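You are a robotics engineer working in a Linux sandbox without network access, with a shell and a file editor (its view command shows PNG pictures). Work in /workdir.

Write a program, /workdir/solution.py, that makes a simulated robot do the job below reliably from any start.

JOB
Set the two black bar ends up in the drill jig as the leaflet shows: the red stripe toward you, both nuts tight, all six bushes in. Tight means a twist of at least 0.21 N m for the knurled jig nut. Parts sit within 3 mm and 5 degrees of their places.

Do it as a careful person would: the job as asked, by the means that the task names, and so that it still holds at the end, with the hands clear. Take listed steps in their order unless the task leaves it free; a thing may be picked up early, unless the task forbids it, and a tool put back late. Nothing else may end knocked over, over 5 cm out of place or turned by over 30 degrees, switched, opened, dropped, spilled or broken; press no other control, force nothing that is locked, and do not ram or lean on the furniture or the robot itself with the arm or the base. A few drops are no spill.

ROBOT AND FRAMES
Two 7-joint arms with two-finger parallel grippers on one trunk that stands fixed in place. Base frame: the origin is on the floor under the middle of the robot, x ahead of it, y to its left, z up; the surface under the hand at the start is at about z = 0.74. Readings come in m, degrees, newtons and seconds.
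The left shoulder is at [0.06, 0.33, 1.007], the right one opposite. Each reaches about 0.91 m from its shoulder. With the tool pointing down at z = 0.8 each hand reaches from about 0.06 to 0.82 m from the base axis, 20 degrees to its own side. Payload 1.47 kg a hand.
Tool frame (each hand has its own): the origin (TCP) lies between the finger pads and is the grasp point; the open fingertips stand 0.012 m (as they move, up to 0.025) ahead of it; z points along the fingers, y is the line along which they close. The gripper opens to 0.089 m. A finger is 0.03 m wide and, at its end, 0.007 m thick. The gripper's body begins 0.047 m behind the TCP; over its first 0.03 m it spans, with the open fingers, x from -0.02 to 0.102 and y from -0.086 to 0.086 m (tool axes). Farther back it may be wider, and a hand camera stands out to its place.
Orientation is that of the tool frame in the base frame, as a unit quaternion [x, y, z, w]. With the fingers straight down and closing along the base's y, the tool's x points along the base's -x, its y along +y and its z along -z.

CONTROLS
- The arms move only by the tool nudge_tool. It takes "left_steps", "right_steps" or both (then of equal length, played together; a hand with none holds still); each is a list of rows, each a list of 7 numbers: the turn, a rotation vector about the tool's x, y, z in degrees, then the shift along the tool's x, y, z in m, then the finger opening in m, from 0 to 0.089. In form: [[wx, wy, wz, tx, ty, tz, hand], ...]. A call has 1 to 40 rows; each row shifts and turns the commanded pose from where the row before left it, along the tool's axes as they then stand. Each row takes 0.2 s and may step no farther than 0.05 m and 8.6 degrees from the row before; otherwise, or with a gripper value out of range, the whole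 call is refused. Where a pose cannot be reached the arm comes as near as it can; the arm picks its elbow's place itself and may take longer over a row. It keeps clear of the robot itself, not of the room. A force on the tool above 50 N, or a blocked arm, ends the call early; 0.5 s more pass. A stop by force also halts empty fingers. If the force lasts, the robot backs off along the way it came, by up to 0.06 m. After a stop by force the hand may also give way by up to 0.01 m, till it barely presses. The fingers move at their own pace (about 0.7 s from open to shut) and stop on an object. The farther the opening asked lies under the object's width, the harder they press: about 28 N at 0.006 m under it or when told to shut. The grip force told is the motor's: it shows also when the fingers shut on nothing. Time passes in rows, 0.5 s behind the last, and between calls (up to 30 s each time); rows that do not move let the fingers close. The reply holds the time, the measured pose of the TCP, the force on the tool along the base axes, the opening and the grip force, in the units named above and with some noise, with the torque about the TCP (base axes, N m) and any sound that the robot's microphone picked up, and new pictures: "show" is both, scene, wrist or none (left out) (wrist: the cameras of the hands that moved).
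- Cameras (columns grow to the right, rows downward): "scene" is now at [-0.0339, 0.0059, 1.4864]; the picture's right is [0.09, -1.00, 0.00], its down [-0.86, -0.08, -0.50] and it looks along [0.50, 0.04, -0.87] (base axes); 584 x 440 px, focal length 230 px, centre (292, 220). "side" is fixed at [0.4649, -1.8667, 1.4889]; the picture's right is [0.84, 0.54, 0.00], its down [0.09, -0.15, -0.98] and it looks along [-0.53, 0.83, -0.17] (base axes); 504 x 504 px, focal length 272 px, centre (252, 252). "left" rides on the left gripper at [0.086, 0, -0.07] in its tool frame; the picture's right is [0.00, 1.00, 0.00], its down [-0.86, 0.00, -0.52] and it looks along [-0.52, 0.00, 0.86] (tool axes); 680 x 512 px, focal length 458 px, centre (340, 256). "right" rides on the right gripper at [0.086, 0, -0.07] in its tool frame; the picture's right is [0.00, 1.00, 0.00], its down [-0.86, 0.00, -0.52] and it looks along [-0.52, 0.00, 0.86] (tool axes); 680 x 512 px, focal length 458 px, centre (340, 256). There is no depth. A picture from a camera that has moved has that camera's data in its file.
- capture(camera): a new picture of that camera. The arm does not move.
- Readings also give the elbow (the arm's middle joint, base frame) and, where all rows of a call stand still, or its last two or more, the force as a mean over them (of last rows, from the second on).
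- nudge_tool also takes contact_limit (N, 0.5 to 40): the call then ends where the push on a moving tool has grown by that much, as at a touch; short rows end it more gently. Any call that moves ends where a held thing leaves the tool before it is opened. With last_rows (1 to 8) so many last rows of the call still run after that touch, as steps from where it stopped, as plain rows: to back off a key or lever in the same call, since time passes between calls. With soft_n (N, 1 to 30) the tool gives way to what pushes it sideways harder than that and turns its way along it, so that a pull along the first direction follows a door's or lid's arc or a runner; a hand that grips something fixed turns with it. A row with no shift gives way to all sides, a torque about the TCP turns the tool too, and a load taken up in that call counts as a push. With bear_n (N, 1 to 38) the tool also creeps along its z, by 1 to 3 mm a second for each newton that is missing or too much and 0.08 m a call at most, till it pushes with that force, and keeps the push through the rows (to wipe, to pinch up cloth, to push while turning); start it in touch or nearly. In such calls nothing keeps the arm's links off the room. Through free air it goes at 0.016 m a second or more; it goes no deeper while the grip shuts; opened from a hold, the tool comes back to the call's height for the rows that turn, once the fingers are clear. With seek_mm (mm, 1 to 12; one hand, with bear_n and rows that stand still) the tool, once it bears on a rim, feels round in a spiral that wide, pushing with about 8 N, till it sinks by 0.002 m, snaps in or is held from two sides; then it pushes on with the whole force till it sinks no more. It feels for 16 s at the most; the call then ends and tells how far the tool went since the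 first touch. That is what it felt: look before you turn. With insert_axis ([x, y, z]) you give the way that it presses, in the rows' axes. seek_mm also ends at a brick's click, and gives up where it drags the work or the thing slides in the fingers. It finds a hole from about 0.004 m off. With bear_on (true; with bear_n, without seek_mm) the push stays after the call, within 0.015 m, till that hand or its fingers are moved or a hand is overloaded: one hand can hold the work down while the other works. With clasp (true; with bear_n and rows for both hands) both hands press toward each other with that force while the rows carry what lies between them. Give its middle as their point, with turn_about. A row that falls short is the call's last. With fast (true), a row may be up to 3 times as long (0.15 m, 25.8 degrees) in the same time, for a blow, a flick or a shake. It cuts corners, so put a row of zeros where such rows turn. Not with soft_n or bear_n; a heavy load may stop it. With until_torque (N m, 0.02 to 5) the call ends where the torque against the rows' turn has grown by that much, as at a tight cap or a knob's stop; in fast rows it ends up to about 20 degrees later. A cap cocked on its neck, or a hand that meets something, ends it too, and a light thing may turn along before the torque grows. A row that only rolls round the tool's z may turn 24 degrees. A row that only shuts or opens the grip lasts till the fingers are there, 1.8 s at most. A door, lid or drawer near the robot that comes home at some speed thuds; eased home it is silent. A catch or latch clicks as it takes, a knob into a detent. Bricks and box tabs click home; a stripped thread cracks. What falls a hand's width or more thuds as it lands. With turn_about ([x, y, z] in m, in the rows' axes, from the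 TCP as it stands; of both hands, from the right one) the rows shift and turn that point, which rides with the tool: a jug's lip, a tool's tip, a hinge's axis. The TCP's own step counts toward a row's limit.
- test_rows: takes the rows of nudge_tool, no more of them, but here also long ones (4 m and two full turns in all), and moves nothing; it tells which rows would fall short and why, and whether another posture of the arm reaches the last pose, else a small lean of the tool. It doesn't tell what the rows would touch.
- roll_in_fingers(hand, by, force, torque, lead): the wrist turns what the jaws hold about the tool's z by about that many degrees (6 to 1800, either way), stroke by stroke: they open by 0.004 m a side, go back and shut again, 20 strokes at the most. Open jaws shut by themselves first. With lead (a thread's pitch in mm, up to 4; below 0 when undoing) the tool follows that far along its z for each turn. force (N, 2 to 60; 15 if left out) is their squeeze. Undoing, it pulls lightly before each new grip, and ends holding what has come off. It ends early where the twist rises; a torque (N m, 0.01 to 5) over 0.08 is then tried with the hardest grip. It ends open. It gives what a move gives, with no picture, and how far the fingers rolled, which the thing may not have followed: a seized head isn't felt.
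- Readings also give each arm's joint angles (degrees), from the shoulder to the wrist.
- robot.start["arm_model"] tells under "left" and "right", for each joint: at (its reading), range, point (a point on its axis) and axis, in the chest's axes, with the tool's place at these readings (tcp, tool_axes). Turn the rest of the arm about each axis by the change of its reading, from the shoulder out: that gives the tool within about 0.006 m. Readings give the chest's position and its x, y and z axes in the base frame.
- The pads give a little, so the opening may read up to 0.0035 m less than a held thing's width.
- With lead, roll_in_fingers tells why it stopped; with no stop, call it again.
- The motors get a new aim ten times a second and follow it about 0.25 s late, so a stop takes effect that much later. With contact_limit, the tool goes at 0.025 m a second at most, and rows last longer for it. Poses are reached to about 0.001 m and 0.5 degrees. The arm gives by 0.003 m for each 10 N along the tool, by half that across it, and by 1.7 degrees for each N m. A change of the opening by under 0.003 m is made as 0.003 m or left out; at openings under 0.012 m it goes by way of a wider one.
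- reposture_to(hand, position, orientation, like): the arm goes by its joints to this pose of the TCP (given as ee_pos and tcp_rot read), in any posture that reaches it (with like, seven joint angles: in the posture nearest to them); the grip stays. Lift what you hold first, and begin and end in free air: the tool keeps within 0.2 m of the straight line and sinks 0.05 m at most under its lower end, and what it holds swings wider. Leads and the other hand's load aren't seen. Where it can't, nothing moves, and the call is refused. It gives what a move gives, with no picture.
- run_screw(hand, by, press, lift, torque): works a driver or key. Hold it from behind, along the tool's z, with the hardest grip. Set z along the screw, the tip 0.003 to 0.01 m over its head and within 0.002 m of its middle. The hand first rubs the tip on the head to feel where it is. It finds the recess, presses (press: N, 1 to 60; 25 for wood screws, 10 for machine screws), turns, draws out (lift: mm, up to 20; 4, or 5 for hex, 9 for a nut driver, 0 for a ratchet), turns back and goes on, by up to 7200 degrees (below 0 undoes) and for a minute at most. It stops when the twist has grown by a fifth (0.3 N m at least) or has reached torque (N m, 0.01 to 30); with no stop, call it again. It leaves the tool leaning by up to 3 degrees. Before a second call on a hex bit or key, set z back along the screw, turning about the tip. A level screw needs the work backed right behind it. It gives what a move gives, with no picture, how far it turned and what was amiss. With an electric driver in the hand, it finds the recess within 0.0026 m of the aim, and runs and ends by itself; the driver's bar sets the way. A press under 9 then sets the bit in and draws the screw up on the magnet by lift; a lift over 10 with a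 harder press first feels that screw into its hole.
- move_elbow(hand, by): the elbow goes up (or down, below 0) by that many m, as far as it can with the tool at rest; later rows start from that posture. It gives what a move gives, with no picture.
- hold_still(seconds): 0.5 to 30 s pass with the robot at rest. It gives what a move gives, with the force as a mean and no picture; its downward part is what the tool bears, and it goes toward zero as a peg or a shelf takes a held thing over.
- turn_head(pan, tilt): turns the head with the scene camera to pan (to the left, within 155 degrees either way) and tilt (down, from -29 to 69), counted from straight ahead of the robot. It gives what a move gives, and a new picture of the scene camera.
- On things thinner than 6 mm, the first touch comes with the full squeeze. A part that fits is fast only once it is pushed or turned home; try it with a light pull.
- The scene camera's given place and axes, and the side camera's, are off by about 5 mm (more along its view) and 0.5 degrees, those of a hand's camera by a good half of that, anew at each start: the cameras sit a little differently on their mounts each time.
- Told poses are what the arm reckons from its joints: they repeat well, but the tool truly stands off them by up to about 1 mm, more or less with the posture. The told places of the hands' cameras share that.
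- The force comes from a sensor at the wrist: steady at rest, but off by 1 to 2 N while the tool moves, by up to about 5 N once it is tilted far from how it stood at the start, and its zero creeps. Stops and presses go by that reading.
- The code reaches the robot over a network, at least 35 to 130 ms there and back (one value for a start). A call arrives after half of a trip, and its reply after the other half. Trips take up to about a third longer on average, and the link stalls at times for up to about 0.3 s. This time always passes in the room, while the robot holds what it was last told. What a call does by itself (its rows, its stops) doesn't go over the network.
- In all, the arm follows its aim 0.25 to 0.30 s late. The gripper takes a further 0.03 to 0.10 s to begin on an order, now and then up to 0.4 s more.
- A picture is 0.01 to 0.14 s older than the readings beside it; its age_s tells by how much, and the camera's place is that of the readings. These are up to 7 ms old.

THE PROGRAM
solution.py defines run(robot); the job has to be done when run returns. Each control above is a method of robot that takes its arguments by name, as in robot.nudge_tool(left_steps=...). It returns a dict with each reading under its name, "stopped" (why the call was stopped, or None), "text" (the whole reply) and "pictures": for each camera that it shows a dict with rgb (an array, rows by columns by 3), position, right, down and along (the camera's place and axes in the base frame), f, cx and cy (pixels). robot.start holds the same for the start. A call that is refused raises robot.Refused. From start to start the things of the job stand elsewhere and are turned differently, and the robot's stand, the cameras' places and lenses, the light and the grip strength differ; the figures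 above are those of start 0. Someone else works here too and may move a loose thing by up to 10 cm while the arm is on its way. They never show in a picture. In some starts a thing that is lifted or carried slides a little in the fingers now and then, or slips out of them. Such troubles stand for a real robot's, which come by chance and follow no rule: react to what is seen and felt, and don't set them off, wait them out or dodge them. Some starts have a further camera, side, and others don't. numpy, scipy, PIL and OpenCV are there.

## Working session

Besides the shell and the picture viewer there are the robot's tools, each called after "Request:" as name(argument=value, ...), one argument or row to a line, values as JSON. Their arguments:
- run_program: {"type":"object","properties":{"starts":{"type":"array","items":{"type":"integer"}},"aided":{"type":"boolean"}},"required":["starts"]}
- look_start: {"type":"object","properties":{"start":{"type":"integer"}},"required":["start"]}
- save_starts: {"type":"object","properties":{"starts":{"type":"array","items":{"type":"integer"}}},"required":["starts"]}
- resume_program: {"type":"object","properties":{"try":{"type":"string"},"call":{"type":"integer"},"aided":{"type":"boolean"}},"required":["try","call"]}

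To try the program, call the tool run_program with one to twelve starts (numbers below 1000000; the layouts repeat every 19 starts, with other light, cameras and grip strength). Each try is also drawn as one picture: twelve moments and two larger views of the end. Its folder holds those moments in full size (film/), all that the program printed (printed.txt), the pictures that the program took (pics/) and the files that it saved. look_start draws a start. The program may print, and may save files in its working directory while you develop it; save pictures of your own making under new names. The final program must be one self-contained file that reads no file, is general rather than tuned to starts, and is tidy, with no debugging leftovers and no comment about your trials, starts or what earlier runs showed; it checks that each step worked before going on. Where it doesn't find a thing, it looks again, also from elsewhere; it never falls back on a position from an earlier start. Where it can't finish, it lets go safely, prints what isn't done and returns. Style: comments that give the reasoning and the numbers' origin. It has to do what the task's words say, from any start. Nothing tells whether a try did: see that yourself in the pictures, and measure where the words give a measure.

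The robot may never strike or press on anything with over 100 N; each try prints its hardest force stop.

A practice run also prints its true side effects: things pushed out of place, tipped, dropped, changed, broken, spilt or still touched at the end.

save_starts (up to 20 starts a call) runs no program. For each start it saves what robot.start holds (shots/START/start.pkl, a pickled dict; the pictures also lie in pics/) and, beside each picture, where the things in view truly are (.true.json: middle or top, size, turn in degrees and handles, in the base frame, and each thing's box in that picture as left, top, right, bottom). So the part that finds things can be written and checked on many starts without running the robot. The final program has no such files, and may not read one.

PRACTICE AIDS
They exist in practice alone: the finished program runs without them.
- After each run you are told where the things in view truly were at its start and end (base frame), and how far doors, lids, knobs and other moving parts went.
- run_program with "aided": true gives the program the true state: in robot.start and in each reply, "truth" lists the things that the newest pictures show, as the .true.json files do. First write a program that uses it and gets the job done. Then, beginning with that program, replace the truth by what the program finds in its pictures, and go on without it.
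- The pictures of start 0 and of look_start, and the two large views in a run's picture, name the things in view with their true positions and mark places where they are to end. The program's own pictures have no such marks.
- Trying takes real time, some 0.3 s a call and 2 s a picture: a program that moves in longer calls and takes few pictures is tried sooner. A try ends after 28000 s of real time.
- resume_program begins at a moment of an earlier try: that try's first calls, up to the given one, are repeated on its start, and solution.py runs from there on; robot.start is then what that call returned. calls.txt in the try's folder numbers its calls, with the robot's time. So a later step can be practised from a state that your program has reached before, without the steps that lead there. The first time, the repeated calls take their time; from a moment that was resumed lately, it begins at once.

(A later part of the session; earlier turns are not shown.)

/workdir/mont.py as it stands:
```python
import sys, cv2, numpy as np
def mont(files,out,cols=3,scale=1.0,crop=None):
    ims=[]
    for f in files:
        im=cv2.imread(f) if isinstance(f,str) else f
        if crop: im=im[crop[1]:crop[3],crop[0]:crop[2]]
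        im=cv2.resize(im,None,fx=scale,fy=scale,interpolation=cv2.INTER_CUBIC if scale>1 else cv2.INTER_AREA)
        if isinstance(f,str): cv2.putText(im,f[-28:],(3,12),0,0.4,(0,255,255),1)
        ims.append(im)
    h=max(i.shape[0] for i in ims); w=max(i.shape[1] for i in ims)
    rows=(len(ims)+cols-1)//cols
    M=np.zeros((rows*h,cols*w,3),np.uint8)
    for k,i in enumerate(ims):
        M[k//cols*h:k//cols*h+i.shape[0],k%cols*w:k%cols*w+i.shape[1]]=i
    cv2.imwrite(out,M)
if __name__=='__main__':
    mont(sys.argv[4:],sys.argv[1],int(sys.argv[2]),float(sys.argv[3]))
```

View /workdir/v/a.png

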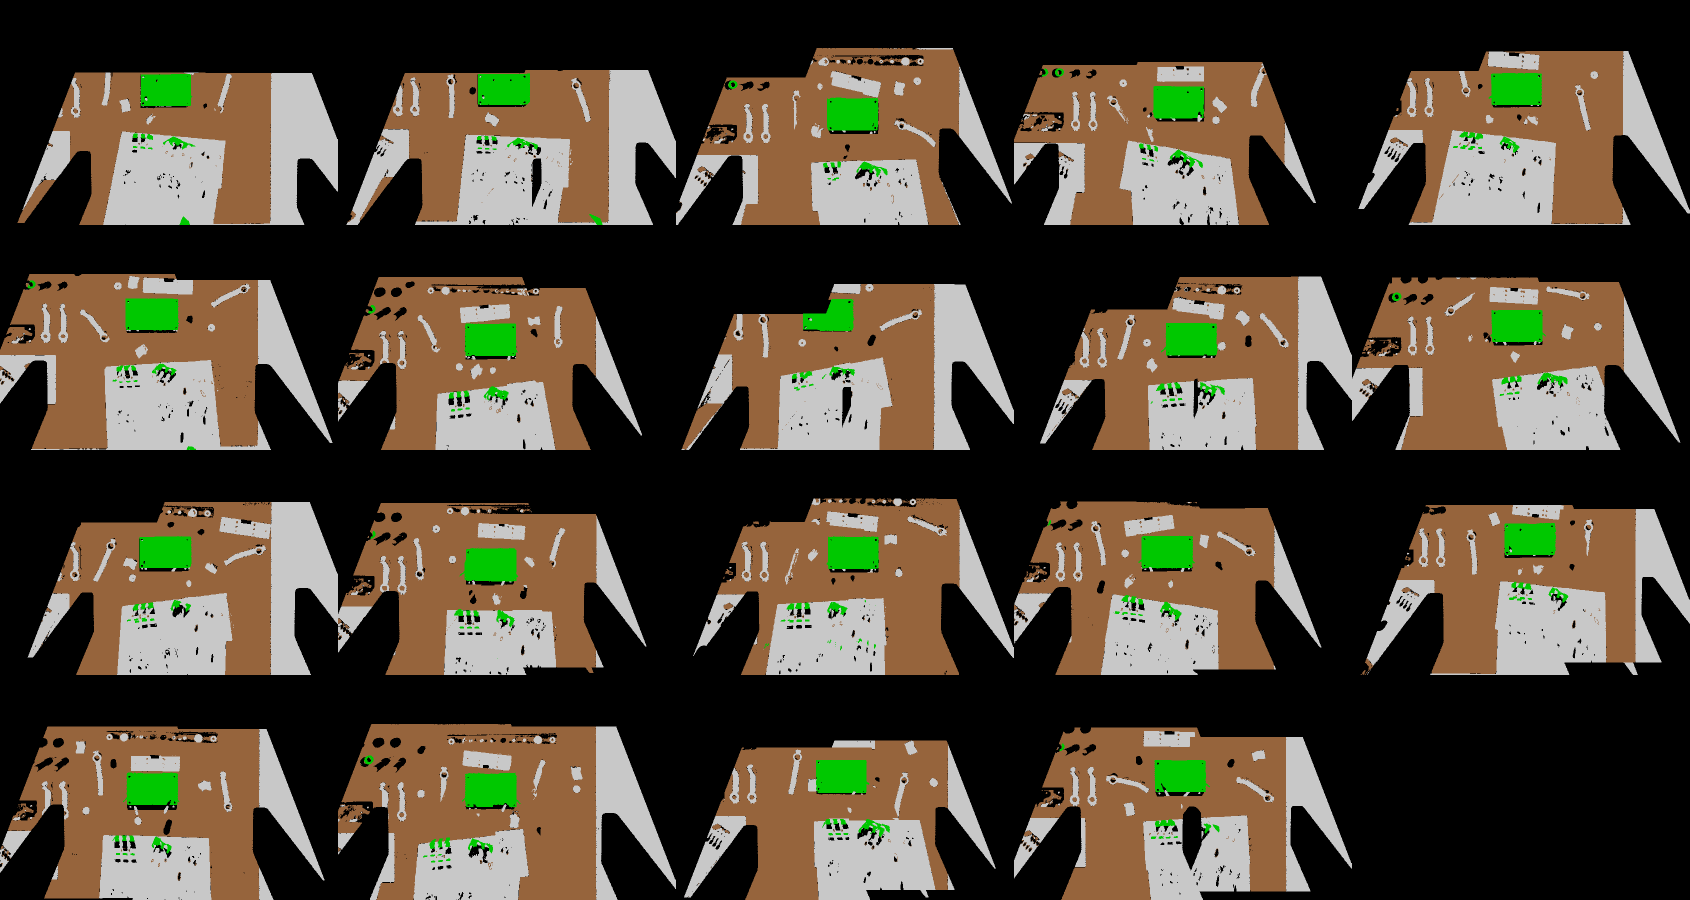

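```bash
cd /workdir && ls -la . src && cat build.py lib.py
```

```text
.:
total 104
drwxr-xr-x  8 agent agent 4096 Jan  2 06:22 .
drwxr-xr-x 22 root  root  4096 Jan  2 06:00 ..
-rw-r--r--  1 agent agent 2132 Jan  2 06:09 base.py
-rw-r--r--  1 agent agent  175 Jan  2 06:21 build.py
-rw-r--r--  1 agent agent 1254 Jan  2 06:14 cal003.pkl
-rw-r--r--  1 agent agent 4038 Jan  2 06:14 dev.py
-rw-r--r--  1 agent agent  490 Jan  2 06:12 geo.py
-rw-r--r--  1 agent agent 1356 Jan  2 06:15 kin.py
-rw-r--r--  1 agent agent  595 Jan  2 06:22 lib.py
-rw-r--r--  1 agent agent 1300 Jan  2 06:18 m_arm.py
-rw-r--r--  1 agent agent 1028 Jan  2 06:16 m_grip.py
-rw-r--r--  1 agent agent 1555 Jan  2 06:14 m_jig.py
-rw-r--r--  1 agent agent 3694 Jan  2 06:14 m_parts.py
-rw-r--r--  1 agent agent  797 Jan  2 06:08 mont.py
drwxr-xr-x  2 agent agent 4096 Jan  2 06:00 pics
drwxr-xr-x  5 agent agent 4096 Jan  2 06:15 runs
drwxr-xr-x 21 agent agent 4096 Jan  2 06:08 shots
-rw-r--r--  1 agent agent 5934 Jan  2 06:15 solution.py
drwxr-xr-x  2 agent agent 4096 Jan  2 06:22 src
drwxr-xr-x  3 agent agent 4096 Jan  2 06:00 start0
-rw-r--r--  1 agent agent  912 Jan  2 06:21 t_arm.py
-rw-r--r--  1 agent agent  708 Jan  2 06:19 t_col.py
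-rw-r--r--  1 agent agent  596 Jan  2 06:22 t_room.py
drwxr-xr-x  2 agent agent 4096 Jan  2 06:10 v

src:
total 36
drwxr-xr-x 2 agent agent 4096 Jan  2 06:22 .
drwxr-xr-x 8 agent agent 4096 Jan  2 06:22 ..
-rw-r--r-- 1 agent agent 2116 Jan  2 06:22 p0_head.py
-rw-r--r-- 1 agent agent 5761 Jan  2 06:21 p1_arm.py
-rw-r--r-- 1 agent agent 8161 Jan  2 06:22 p2_shapes.py
-rw-r--r-- 1 agent agent 5512 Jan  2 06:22 p3_view.py
import sys,glob
parts=sorted(glob.glob('/workdir/src/p*.py'))+sys.argv[1:]
open('/workdir/solution.py','w').write('\n\n'.join(open(p).read().strip('\n')+'\n' for p in parts))
import glob,pickle,json,time,sys,os
for _f in sorted(glob.glob('/workdir/src/p*.py')): exec(compile(open(_f).read(),_f,'exec'))
from mont import mont
np.set_printoptions(precision=4,suppress=True,linewidth=170)
def tool_of(r,h):
    T=np.eye(4);T[:3,:3]=Rotation.from_quat(r[h+'_tcp_rot']).as_matrix();T[:3,3]=r[h+'_ee_pos'];return T
def start_views(i):
    st=pickle.load(open(f'/workdir/shots/{i}/start.pkl','rb'))
    return st,[View(st['pictures'][h],Camera(),tool_of(st,h),.089) for h in HANDS]
def bgr(v,g=.75): return (255*(np.clip(v.rgb,0,255)/255)**g).astype(np.uint8)[:,:,::-1].copy()
```

```bash
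cd /workdir && cat src/p0_head.py src/p1_arm.py
```

```text
"""Sets two black bar ends up in the drill jig, in the order of the leaflet.

Everything is found with the two hand cameras: colour gives a part's rough
place, and its edges, fitted to a model of its shape, give the exact one.
Lengths are in metres and poses are 4 x 4 matrices in the base frame.  The
parts' and the gripper's sizes were measured in close pictures of them.
"""
from functools import cached_property

import cv2
import numpy as np
from scipy.spatial import ConvexHull, cKDTree
from scipy.spatial.transform import Rotation

MM = 0.001
BENCH = 0.74                # height of the bench top
HANDS = ("left", "right")
UP = np.array([0.0, 0.0, 1.0])


class Trouble(Exception):
    """A step didn't work; the text says what was seen or felt."""


# --------------------------------------------------------------------- poses

def pose(x=0.0, y=0.0, z=0.0, yaw=0.0, pitch=0.0, roll=0.0):
    """A shift, and turns in degrees about z, then the new y, then the new x."""
    out = np.eye(4)
    out[:3, :3] = Rotation.from_euler("ZYX", [yaw, pitch, roll], degrees=True).as_matrix()
    out[:3, 3] = x, y, z
    return out


def tool_pose(x, y, z, yaw=0.0, lean=0.0):
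    """Fingers down, the camera facing along yaw; lean lowers the camera's look."""
    return pose(x, y, z, yaw, lean) @ np.diag([-1.0, 1.0, -1.0, 1.0])


def shifted(frame, shift):
    out = frame.copy()
    out[:3, 3] += shift
    return out


def at_height(frame, z):
    return shifted(frame, UP * (z - frame[2, 3]))


def apply(frame, points):
    return points @ frame[:3, :3].T + frame[:3, 3]


def inverse(frame):
    return np.linalg.inv(frame)


def yaw_of(frame):
    return np.degrees(np.arctan2(frame[1, 0], frame[0, 0]))


def turn_between(first, second):
    """The turn from one pose to another, in degrees about the first one's axes."""
    return Rotation.from_matrix(first[:3, :3].T @ second[:3, :3]).as_rotvec(degrees=True)


def distance(first, second):
    return np.linalg.norm(first[:3, 3] - second[:3, 3])


def unit(vectors):
    return vectors / np.maximum(np.linalg.norm(vectors, axis=-1, keepdims=True), 1e-12)
# ---------------------------------------------------------------------- arms

def tip_length(opening):
    """How far the fingertips stand ahead of the TCP: they swing on 55 mm links."""
    return np.sqrt(0.055 ** 2 - (opening / 2 - 0.009) ** 2) - 0.030


def hand_balls(opening):
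    """Balls (x, y, z, radius in the tool frame) that enclose the hand."""
    half, tip = opening / 2, tip_length(opening)
    balls = [(-0.042, 0, -0.100, 0.028), (0.088, 0, -0.075, 0.024)]     # back box, camera
    for side in (1, -1):
        balls += [(0, side * (half + 0.004), tip - 0.014, 0.017),       # finger
                  (0, side * (half + 0.026), tip - 0.068, 0.025),       # knuckle
                  (0, side * 0.022, -0.075, 0.036), (0, side * 0.012, -0.125, 0.043)]
    return np.array(balls)


class Arm:
    """One arm's kinematics, for many postures at a time (angles in radians)."""

    # The third joint's angle sets where the elbow is; these are the ones tried.
    SWIVELS = np.radians([0, 20, -20, 40, -40, 60, -60, 80, -80])

    def __init__(self, start, hand):
        model = start["arm_model"][hand]
        chest, origin = np.array(start["chest axes"]).T, np.array(start["chest position"])
        self.zero = np.radians(model["at"])
        self.limits = np.radians(model["range"])
        self.points = np.array(model["point"]) @ chest.T + origin
        self.axes = unit(np.array(model["axis"]) @ chest.T)
        self.shoulder = self.points[1]
        self.tool = np.eye(4)
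        self.tool[:3, :3] = Rotation.from_matrix(chest @ np.array(model["tool_axes"]).T).as_matrix()
        self.tool[:3, 3] = chest @ model["tcp"] + origin

    def forward(self, angles):
        """The tool's poses, and a point on and the direction of each joint's axis."""
        frames = np.tile(np.eye(4), (len(angles), 1, 1))
        points, axes = [], []
        for joint, (point, axis) in enumerate(zip(self.points, self.axes)):
            points.append(frames[:, :3, :3] @ point + frames[:, :3, 3])
            axes.append(frames[:, :3, :3] @ axis)
            cross = np.cross(np.eye(3), axis)
            by = (angles[:, joint] - self.zero[joint])[:, None, None]
            step = np.tile(np.eye(4), (len(angles), 1, 1))
            step[:, :3, :3] += np.sin(by) * cross + (1 - np.cos(by)) * (cross @ cross)
            step[:, :3, 3] = point - step[:, :3, :3] @ point
            frames = frames @ step
        return frames @ self.tool, np.stack(points, 1), np.stack(axes, 1)

    def postures(self, goals):
        """Angles [goal, swivel, joint] that reach the goals, and which of them do."""
        shape = (len(goals), len(self.SWIVELS))
        goals = np.repeat(np.array(goals), shape[1], axis=0)
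        away = goals[:, :2, 3] - self.shoulder[:2]
        angles = np.tile(np.radians([0.0, 15, 0, 100, 0, 65, 0]), (len(goals), 1))
        angles[:, 2] = np.tile(self.SWIVELS, shape[0])
        angles[:, 0] = self.axes[0, 2] * np.arctan2(away[:, 1], away[:, 0]) - angles[:, 2]
        for count in range(30):
            tools, points, axes = self.forward(angles)
            turn = Rotation.from_matrix(goals[:, :3, :3] @ tools[:, :3, :3].transpose(0, 2, 1))
            miss = np.hstack([goals[:, :3, 3] - tools[:, :3, 3], 0.3 * turn.as_rotvec()])
            if count == 0:              # the wrist alone takes up the yaw
                angles[:, 6] = (turn.as_rotvec() * axes[:, 6]).sum(1)
                continue
            moves = np.concatenate([np.cross(axes, tools[:, None, :3, 3] - points), 0.3 * axes], 2)
            moves[:, 2] = 0
            square = moves.transpose(0, 2, 1) @ moves + 1e-4 * np.eye(6)
            step = (moves @ np.linalg.solve(square, miss[..., None]))[..., 0]
            angles += step * np.minimum(1, 0.4 / (np.abs(step).max(1, keepdims=True) + 1e-12))
        angles = (angles + np.pi) % (2 * np.pi) - np.pi
        # Stay 8 degrees off the stops, so that fine moves remain possible, and
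        # keep the elbow bent: near the stretched arm (under 30 degrees) it is clumsy.
        spare = np.minimum(angles - self.limits[:, 0], self.limits[:, 1] - angles).min(1)
        good = (np.abs(miss).max(1) < 2e-4) & (spare > np.radians(8)) & (angles[:, 3] > np.radians(30))
        return angles.reshape(*shape, 7), good.reshape(shape)

    def balls(self, angles, carried):
        """Centres [posture, ball, 3] and radii of the arm and of balls on the tool."""
        tools, points, axes = self.forward(angles)
        shoulder, upper, elbow, wrist, flange = (points[:, i] for i in (1, 2, 3, 4, 6))
        along = axes[:, 4] * np.sign(((wrist - elbow) * axes[:, 4]).sum(1))[:, None]
        corner = wrist - 0.3425 * along             # where the forearm's axis begins
        head = flange - 0.097 * tools[:, :3, 2]     # the top of the last joint
        # The links bulge out sideways at the joints, each to one side of the arm.
        links = [(shoulder, 0.09), (0.7 * shoulder + 0.3 * upper + 0.06 * axes[:, 1], 0.065),
                 (0.3 * shoulder + 0.7 * upper, 0.06), (elbow - 0.03 * axes[:, 3], 0.06),
                 (elbow + 0.07 * axes[:, 3], 0.06), (corner + 0.06 * axes[:, 3], 0.06),
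                 (corner + 0.09 * along, 0.065), (corner + 0.18 * along, 0.055),
                 (wrist - 0.07 * along - 0.055 * axes[:, 5], 0.055),
                 (wrist - 0.06 * axes[:, 5], 0.055), (wrist + 0.012 * axes[:, 5], 0.052),
                 (head + 0.008 * axes[:, 5], 0.052), (flange - 0.03 * tools[:, :3, 2], 0.046)]
        on_tool = carried[:, :3] @ tools[:, :3, :3].transpose(0, 2, 1) + tools[:, None, :3, 3]
        centres = np.concatenate([np.stack([c for c, _ in links], 1), on_tool], 1)
        return centres, np.concatenate([[r for _, r in links], carried[:, 3]])
```

```bash
cd /workdir && cat src/p2_shapes.py src/p3_view.py
```

```text
# -------------------------------------------------------------------- shapes

class Shape:
    """A rigid thing, given in mm: convex solids, and the edges that show in pictures."""

    def __init__(self):
        self.solids, self.rods = [], []
        self.points, self.tangents = np.zeros((0, 3)), np.zeros((0, 3))

    def solid(self, corners):
        corners = np.array(corners, float) * MM
        self.solids.append((corners, np.unique(ConvexHull(corners).equations.round(7), axis=0)))
        return self

    def box(self, xs, ys, zs):
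        return self.solid([(x, y, z) for x in xs for y in ys for z in zs])

    def rod(self, start, end, radius, outline=True):
        """A cylinder; its outline is an edge that depends on where it is seen from."""
        start, end = np.array(start, float), np.array(end, float)
        ring = radius * self._circle(end - start, 20)
        if outline:
            self.rods.append((start * MM, end * MM, radius * MM))
        return self.solid(np.vstack([start + ring, end + ring]))

    def post(self, low, high, radius, outline=True):
        return self.rod((0, 0, low), (0, 0, high), radius, outline)

    def rim(self, centre, radius, axis=UP):
        """A round edge."""
        ring = self._circle(np.array(axis, float), int(16 + 2.5 * radius))
        return self._edge((centre + radius * ring) * MM, np.cross(unit(np.array(axis, float)), ring))

    def line(self, *corners):
        """Straight edges from corner to corner."""
        corners = np.array(corners, float)
        for start, end in zip(corners, corners[1:]):
            count = int(2 * np.sqrt(np.linalg.norm(end - start)))
            points = start + np.outer((np.arange(count) + 1) / (count + 1), end - start)
            self._edge(points * MM, np.tile(unit(end - start), (count, 1)))
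        return self

    def rectangle(self, xs, ys, z):
        return self.line(*[(xs[i], ys[j], z) for i, j in ((0, 0), (1, 0), (1, 1), (0, 1), (0, 0))])

    def _edge(self, points, tangents):
        self.points = np.vstack([self.points, points])
        self.tangents = np.vstack([self.tangents, tangents])
        return self

    @staticmethod
    def _circle(axis, count):
        first = unit(np.cross(axis, (0.0, 1.0, 0.0)))
        angles = np.linspace(0, 2 * np.pi, count, endpoint=False)
        return np.outer(np.cos(angles), first) + np.outer(np.sin(angles), np.cross(unit(axis), first))

    @cached_property
    def skin(self):
        """Points about 2.5 mm apart all over the solids, to keep the fingers clear of."""
        points = []
        for corners, _ in self.solids:
            for a, b, c in corners[ConvexHull(corners).simplices]:
                count = int(max(np.linalg.norm(v) for v in (b - a, c - a, c - b)) / (2.5 * MM)) + 2
                u, v = (grid.ravel() for grid in np.meshgrid(*[np.linspace(0, 1, count)] * 2))
                inside = u + v < 1.001
                points.append(a + np.outer(u[inside], b - a) + np.outer(v[inside], c - a))
        points = np.vstack(points)
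        return points[np.unique((points / (2 * MM)).round(), axis=0, return_index=True)[1]]

    def edges(self, eye):
        """Points on the edges that are seen from eye, and the edges' directions there."""
        points, tangents = [self.points], [self.tangents]
        for start, end, radius in self.rods:
            axis = unit(end - start)
            toward = eye - start - axis * ((eye - start) @ axis)
            slant = radius / np.linalg.norm(toward)
            if slant < 0.5:             # else it is seen end on
                count = int(2 * np.sqrt(np.linalg.norm(end - start) / MM))
                spine = start + np.outer((np.arange(count) + 1) / (count + 1), end - start)
                beside = np.sqrt(1 - slant ** 2) * np.cross(axis, unit(toward))
                points += [spine + radius * (slant * unit(toward) + side * beside) for side in (1, -1)]
                tangents += [np.tile(axis, (2 * count, 1))]
        points, tangents = np.vstack(points), np.vstack(tangents)
        seen = ~self.hides(points, eye, -0.25 * MM)
        return points[seen], tangents[seen]

    def hides(self, points, eye, grown):
        """Which lines of sight, from the points to eye, pass through the solids."""
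        hidden = np.zeros(len(points), bool)
        for _, planes in self.solids:
            outside = points @ planes[:, :3].T + planes[:, 3] - grown
            rate = (eye - points) @ planes[:, :3].T
            cross = -outside / np.where(np.abs(rate) < 1e-12, 1e-12, rate)
            enter = np.where(rate < 0, cross, 0).max(1)
            leave = np.where(rate >= 0, cross, 1).min(1)
            hidden |= np.maximum(enter, 0) < np.minimum(leave, 1)
        return hidden


def finger_shape(opening):
    """The fingers and their links, in the tool frame."""
    half, tip = opening / 2 / MM, tip_length(opening) / MM
    shape = Shape()
    for side in (1, -1):
        shape.box((-16, 16), (side * half, side * (half + 7)), (tip - 42, tip))
        shape.box((-8, 8), (side * half, side * (half + 13)), (tip - 42, tip - 10))
        shape.solid([(x, side * (half + y), tip - z) for x in (-15, 15)
                     for y, z in ((0, 38), (17, 38), (50, 62), (40, 80), (-8, 70))])
    return shape


# The jig's frame lies in the middle of the base's top, x away from the robot.
# A part's frame lies in the middle of its underside.
JIG_TOP = BENCH + 20 * MM
HOLE_X, POCKET_X, LANE_Y = -37.5, 14.5, 35      # spigot hole and saddle pocket of a bar end
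STUD_Y, STUD_TOP = 82, 71                       # the studs stand beside the pockets
BLOCK_TOP = BENCH + 21 * MM


def jig_shape():
    shape = Shape().box((-62.5, 62.5), (-100, 100), (-20, 0)).rectangle((-62.5, 62.5), (-100, 100), 0)
    for side in (1, -1):
        lane, stud = side * LANE_Y, side * STUD_Y
        shape.rim((HOLE_X, lane, 0), 6.2)
        shape.rectangle((POCKET_X - 15.5, POCKET_X + 15.5), (lane - 22.5, lane + 22.5), 0)
        shape.rod((POCKET_X, stud, 0), (POCKET_X, stud, STUD_TOP - 1), 4)
        shape.rim((POCKET_X, stud, STUD_TOP), 3)
    return shape


def plate_shape():
    shape = Shape().box((-28, 28), (-97, 97), (0, 12)).rectangle((-28, 28), (-97, 97), 12)
    shape.line((-28, -20, 12), (-18, -20, 12), (-18, 20, 12), (-28, 20, 12))    # the red stripe
    for side in (1, -1):
        shape.rim((0, side * STUD_Y, 12), 4.5)
        for x, radius in ((-18, 6.2), (0, 5.2), (18, 4.2)):
            shape.rim((x, side * LANE_Y, 12), radius)
    return shape


def saddle_shape():
    """The groove runs along x."""
    shape = Shape()
    for side in (1, -1):
        section = [(0, 0), (side * 22, 0), (side * 22, 28), (side * 13.8, 28), (0, 13.8)]
        shape.solid([(x, y, z) for x in (-15, 15) for y, z in section])
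        for x in (-15, 15):
            shape.line(*[(x, y, z) for y, z in section])
        for y, z in section[1:4]:
            shape.line((-15, y, z), (15, y, z))
    return shape


def bar_shape():
    """The frame lies under the clamp ring; the tube runs along x and bends up by 40 degrees."""
    shape = Shape().post(0, 24, 16.3).rim((0, 0, 24), 16.1).rim((0, 0, 24), 12)
    shape.box((-28, -15), (-8, 8), (3, 21))                                     # the clamp's lugs
    knee, rise = np.array([98.2, 0, 12.5]), np.array([0.76, 0, 0.65])
    shape.rod((17, 0, 12.5), knee - (12, 0, 0), 11).rod(knee + 10 * rise, knee + 44 * rise, 11)
    shape.rod(knee - (12, 0, 0), knee + 10 * rise, 10.5, outline=False)
    return shape.rim(knee + 45.4 * rise, 9.8, rise)


def ring_shape(low, high, radius, face, bore):
    """A bored cylinder; face and bore are the radii of its flat ends, inside the chamfers."""
    shape = Shape().post(low, high, radius)
    return shape.rim((0, 0, high), face).rim((0, 0, high), bore).rim((0, 0, low), face).rim((0, 0, low), bore)


def spigot_shape():
    shape = Shape().post(0, 15, 6).post(15, 25.5, 15).post(25.5, 46, 11).post(46, 48, 9, outline=False)
    return shape.rim((0, 0, 48), 9).rim((0, 0, 25.5), 14.8)


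JIG = jig_shape()
BLOCK = Shape().box((-18, 18), (-220, 220), (-21, 0)).rectangle((-18, 18), (-220, 220), 0)
# ------------------------------------------------------------------ pictures

class Camera:
    """What is learnt about a hand's camera in the course of the job."""

    def __init__(self):
        self.mount = np.eye(4)      # its true pose in the frame that the robot tells for it
        self.wood = None            # the bench's colour in it


class View:
    """One picture of a hand's camera."""

    def __init__(self, picture, camera, tool, opening):
        self.camera, self.tool = camera, tool
        self.fingers = finger_shape(opening)
        self.rgb = cv2.GaussianBlur(np.asarray(picture["rgb"], np.float32), (0, 0), 0.7)
        self.focal = picture["f"]
        self.centre = np.array([picture["cx"], picture["cy"]]) - 0.5    # of pixel centres
        self.told = np.eye(4)
        axes = np.array([picture[name] for name in ("right", "down", "along")]).T
        self.told[:3, :3] = Rotation.from_matrix(axes).as_matrix()
        self.told[:3, 3] = picture["position"]

    @property
    def frame(self):
        return self.told @ self.camera.mount

    @property
    def eye(self):
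        return self.frame[:3, 3]

    def project(self, points):
        """Pixels (column, row) and depths of points."""
        frame = self.frame
        local = (points - frame[:3, 3]) @ frame[:3, :3]
        depth = np.maximum(local[..., 2], 1e-3)
        return local[..., :2] / depth[..., None] * self.focal + self.centre, depth

    def ground(self, pixels, z):
        """Where the lines of sight through pixels meet the height z."""
        flat = (np.asarray(pixels, float) - self.centre) / self.focal
        rays = np.concatenate([flat, np.ones_like(flat[..., :1])], -1) @ self.frame[:3, :3].T
        return self.eye + rays * (z - self.eye[2]) / rays[..., 2:]

    def inside(self, pixels, border=3):
        return ((pixels >= border) & (pixels < np.array(self.rgb.shape[1::-1]) - 1 - border)).all(-1)

    def sample(self, image, points):
        """An image's values at a grid of points; 0 outside of the picture."""
        pixels = np.clip(self.project(points)[0], -9, 9999).astype(np.float32)
        return cv2.remap(image.astype(np.float32), pixels[..., 0], pixels[..., 1], cv2.INTER_LINEAR)

    def silhouette(self, shape, frame, grown=0):
        """The pixels that a shape covers."""
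        mask = np.zeros(self.rgb.shape[:2], np.uint8)
        for corners, _ in shape.solids:
            pixels = np.clip(self.project(apply(frame, corners))[0], -2000, 2000)
            cv2.fillConvexPoly(mask, cv2.convexHull((pixels * 16).round().astype(np.int32)), 1, shift=4)
        return grow(mask, grown)

    @cached_property
    def clear(self):
        """The pixels that the hand's own fingers leave free (12 px: the mount may be off)."""
        return ~self.silhouette(self.fingers, self.tool, 12)

    @cached_property
    def colour(self):
        """Per pixel log(R/G), log(G/B) and log brightness, less those of the bench.

        The two ratios stay the same in a shadow, and the bench takes out the
        camera's colour cast.  The bench is the commonest colour that is brownish.
        """
        logs = np.log(cv2.GaussianBlur(self.rgb, (0, 0), 0.7) + 3)
        colour = np.dstack([logs[..., 0] - logs[..., 1], logs[..., 1] - logs[..., 2], logs.mean(2)])
        if self.camera.wood is None:
            free = colour[self.clear]
            counts, reds, yellows = np.histogram2d(free[:, 0], free[:, 1], 50, [[0.03, 0.53], [0.13, 0.63]])
            i, j = np.unravel_index(cv2.GaussianBlur(counts, (0, 0), 1.5).argmax(), counts.shape)
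            wood = (np.abs(free[:, :2] - (reds[i], yellows[j])) < 0.05).all(1)
            self.camera.wood = np.median(free[wood], axis=0)
        return colour - self.camera.wood

    def mask(self, name):
        """The pixels of a colour.  The bench's own grain stays within 0.06 in both ratios."""
        red, yellow, _ = np.moveaxis(self.colour, 2, 0)
        masks = {"bench": lambda: (np.abs(red) < 0.085) & (np.abs(yellow) < 0.085),
                 "green": lambda: red < -0.26,                              # the jig's base: -0.45
                 "red": lambda: (red > 0.35) & (yellow < 0.3),              # not orange or brass
                 "grey": lambda: (yellow < -0.1) & (red > -0.26) & (red < 0.1),   # black to white
                 "pale": lambda: (yellow > 0.075) & (np.abs(red - 0.1) < 0.25)}  # beech, brass
        return masks[name]() & self.clear


def grow(mask, by):
    """A mask grown by some pixels, or shrunk if that is negative."""
    disc = cv2.getStructuringElement(cv2.MORPH_ELLIPSE, (2 * abs(by) + 1,) * 2)
    return (cv2.dilate if by > 0 else cv2.erode)(mask.astype(np.uint8), disc) > 0


def blobs(mask, least):
    """The connected pieces of a mask that have at least so many pixels, the largest first."""
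    count, labels, stats, _ = cv2.connectedComponentsWithStats(mask.astype(np.uint8))
    order = 1 + np.argsort(-stats[1:, cv2.CC_STAT_AREA])
    return [labels == i for i in order if stats[i, cv2.CC_STAT_AREA] >= least]


# A map of the bench, with a cell every 2 mm, over all that the arms can reach.
CELL = 2 * MM
MAP = np.stack(np.meshgrid(np.arange(0.1, 1.0, CELL), np.arange(-0.55, 0.8, CELL), [0.0],
                           indexing="ij"), -1)[:, :, 0]


def chart(views, name, z):
    """The cells of the map that have a colour in any of the views, at the height z."""
    return np.any([view.sample(view.mask(name), MAP + UP * z) > 0.5 for view in views], axis=0)
```

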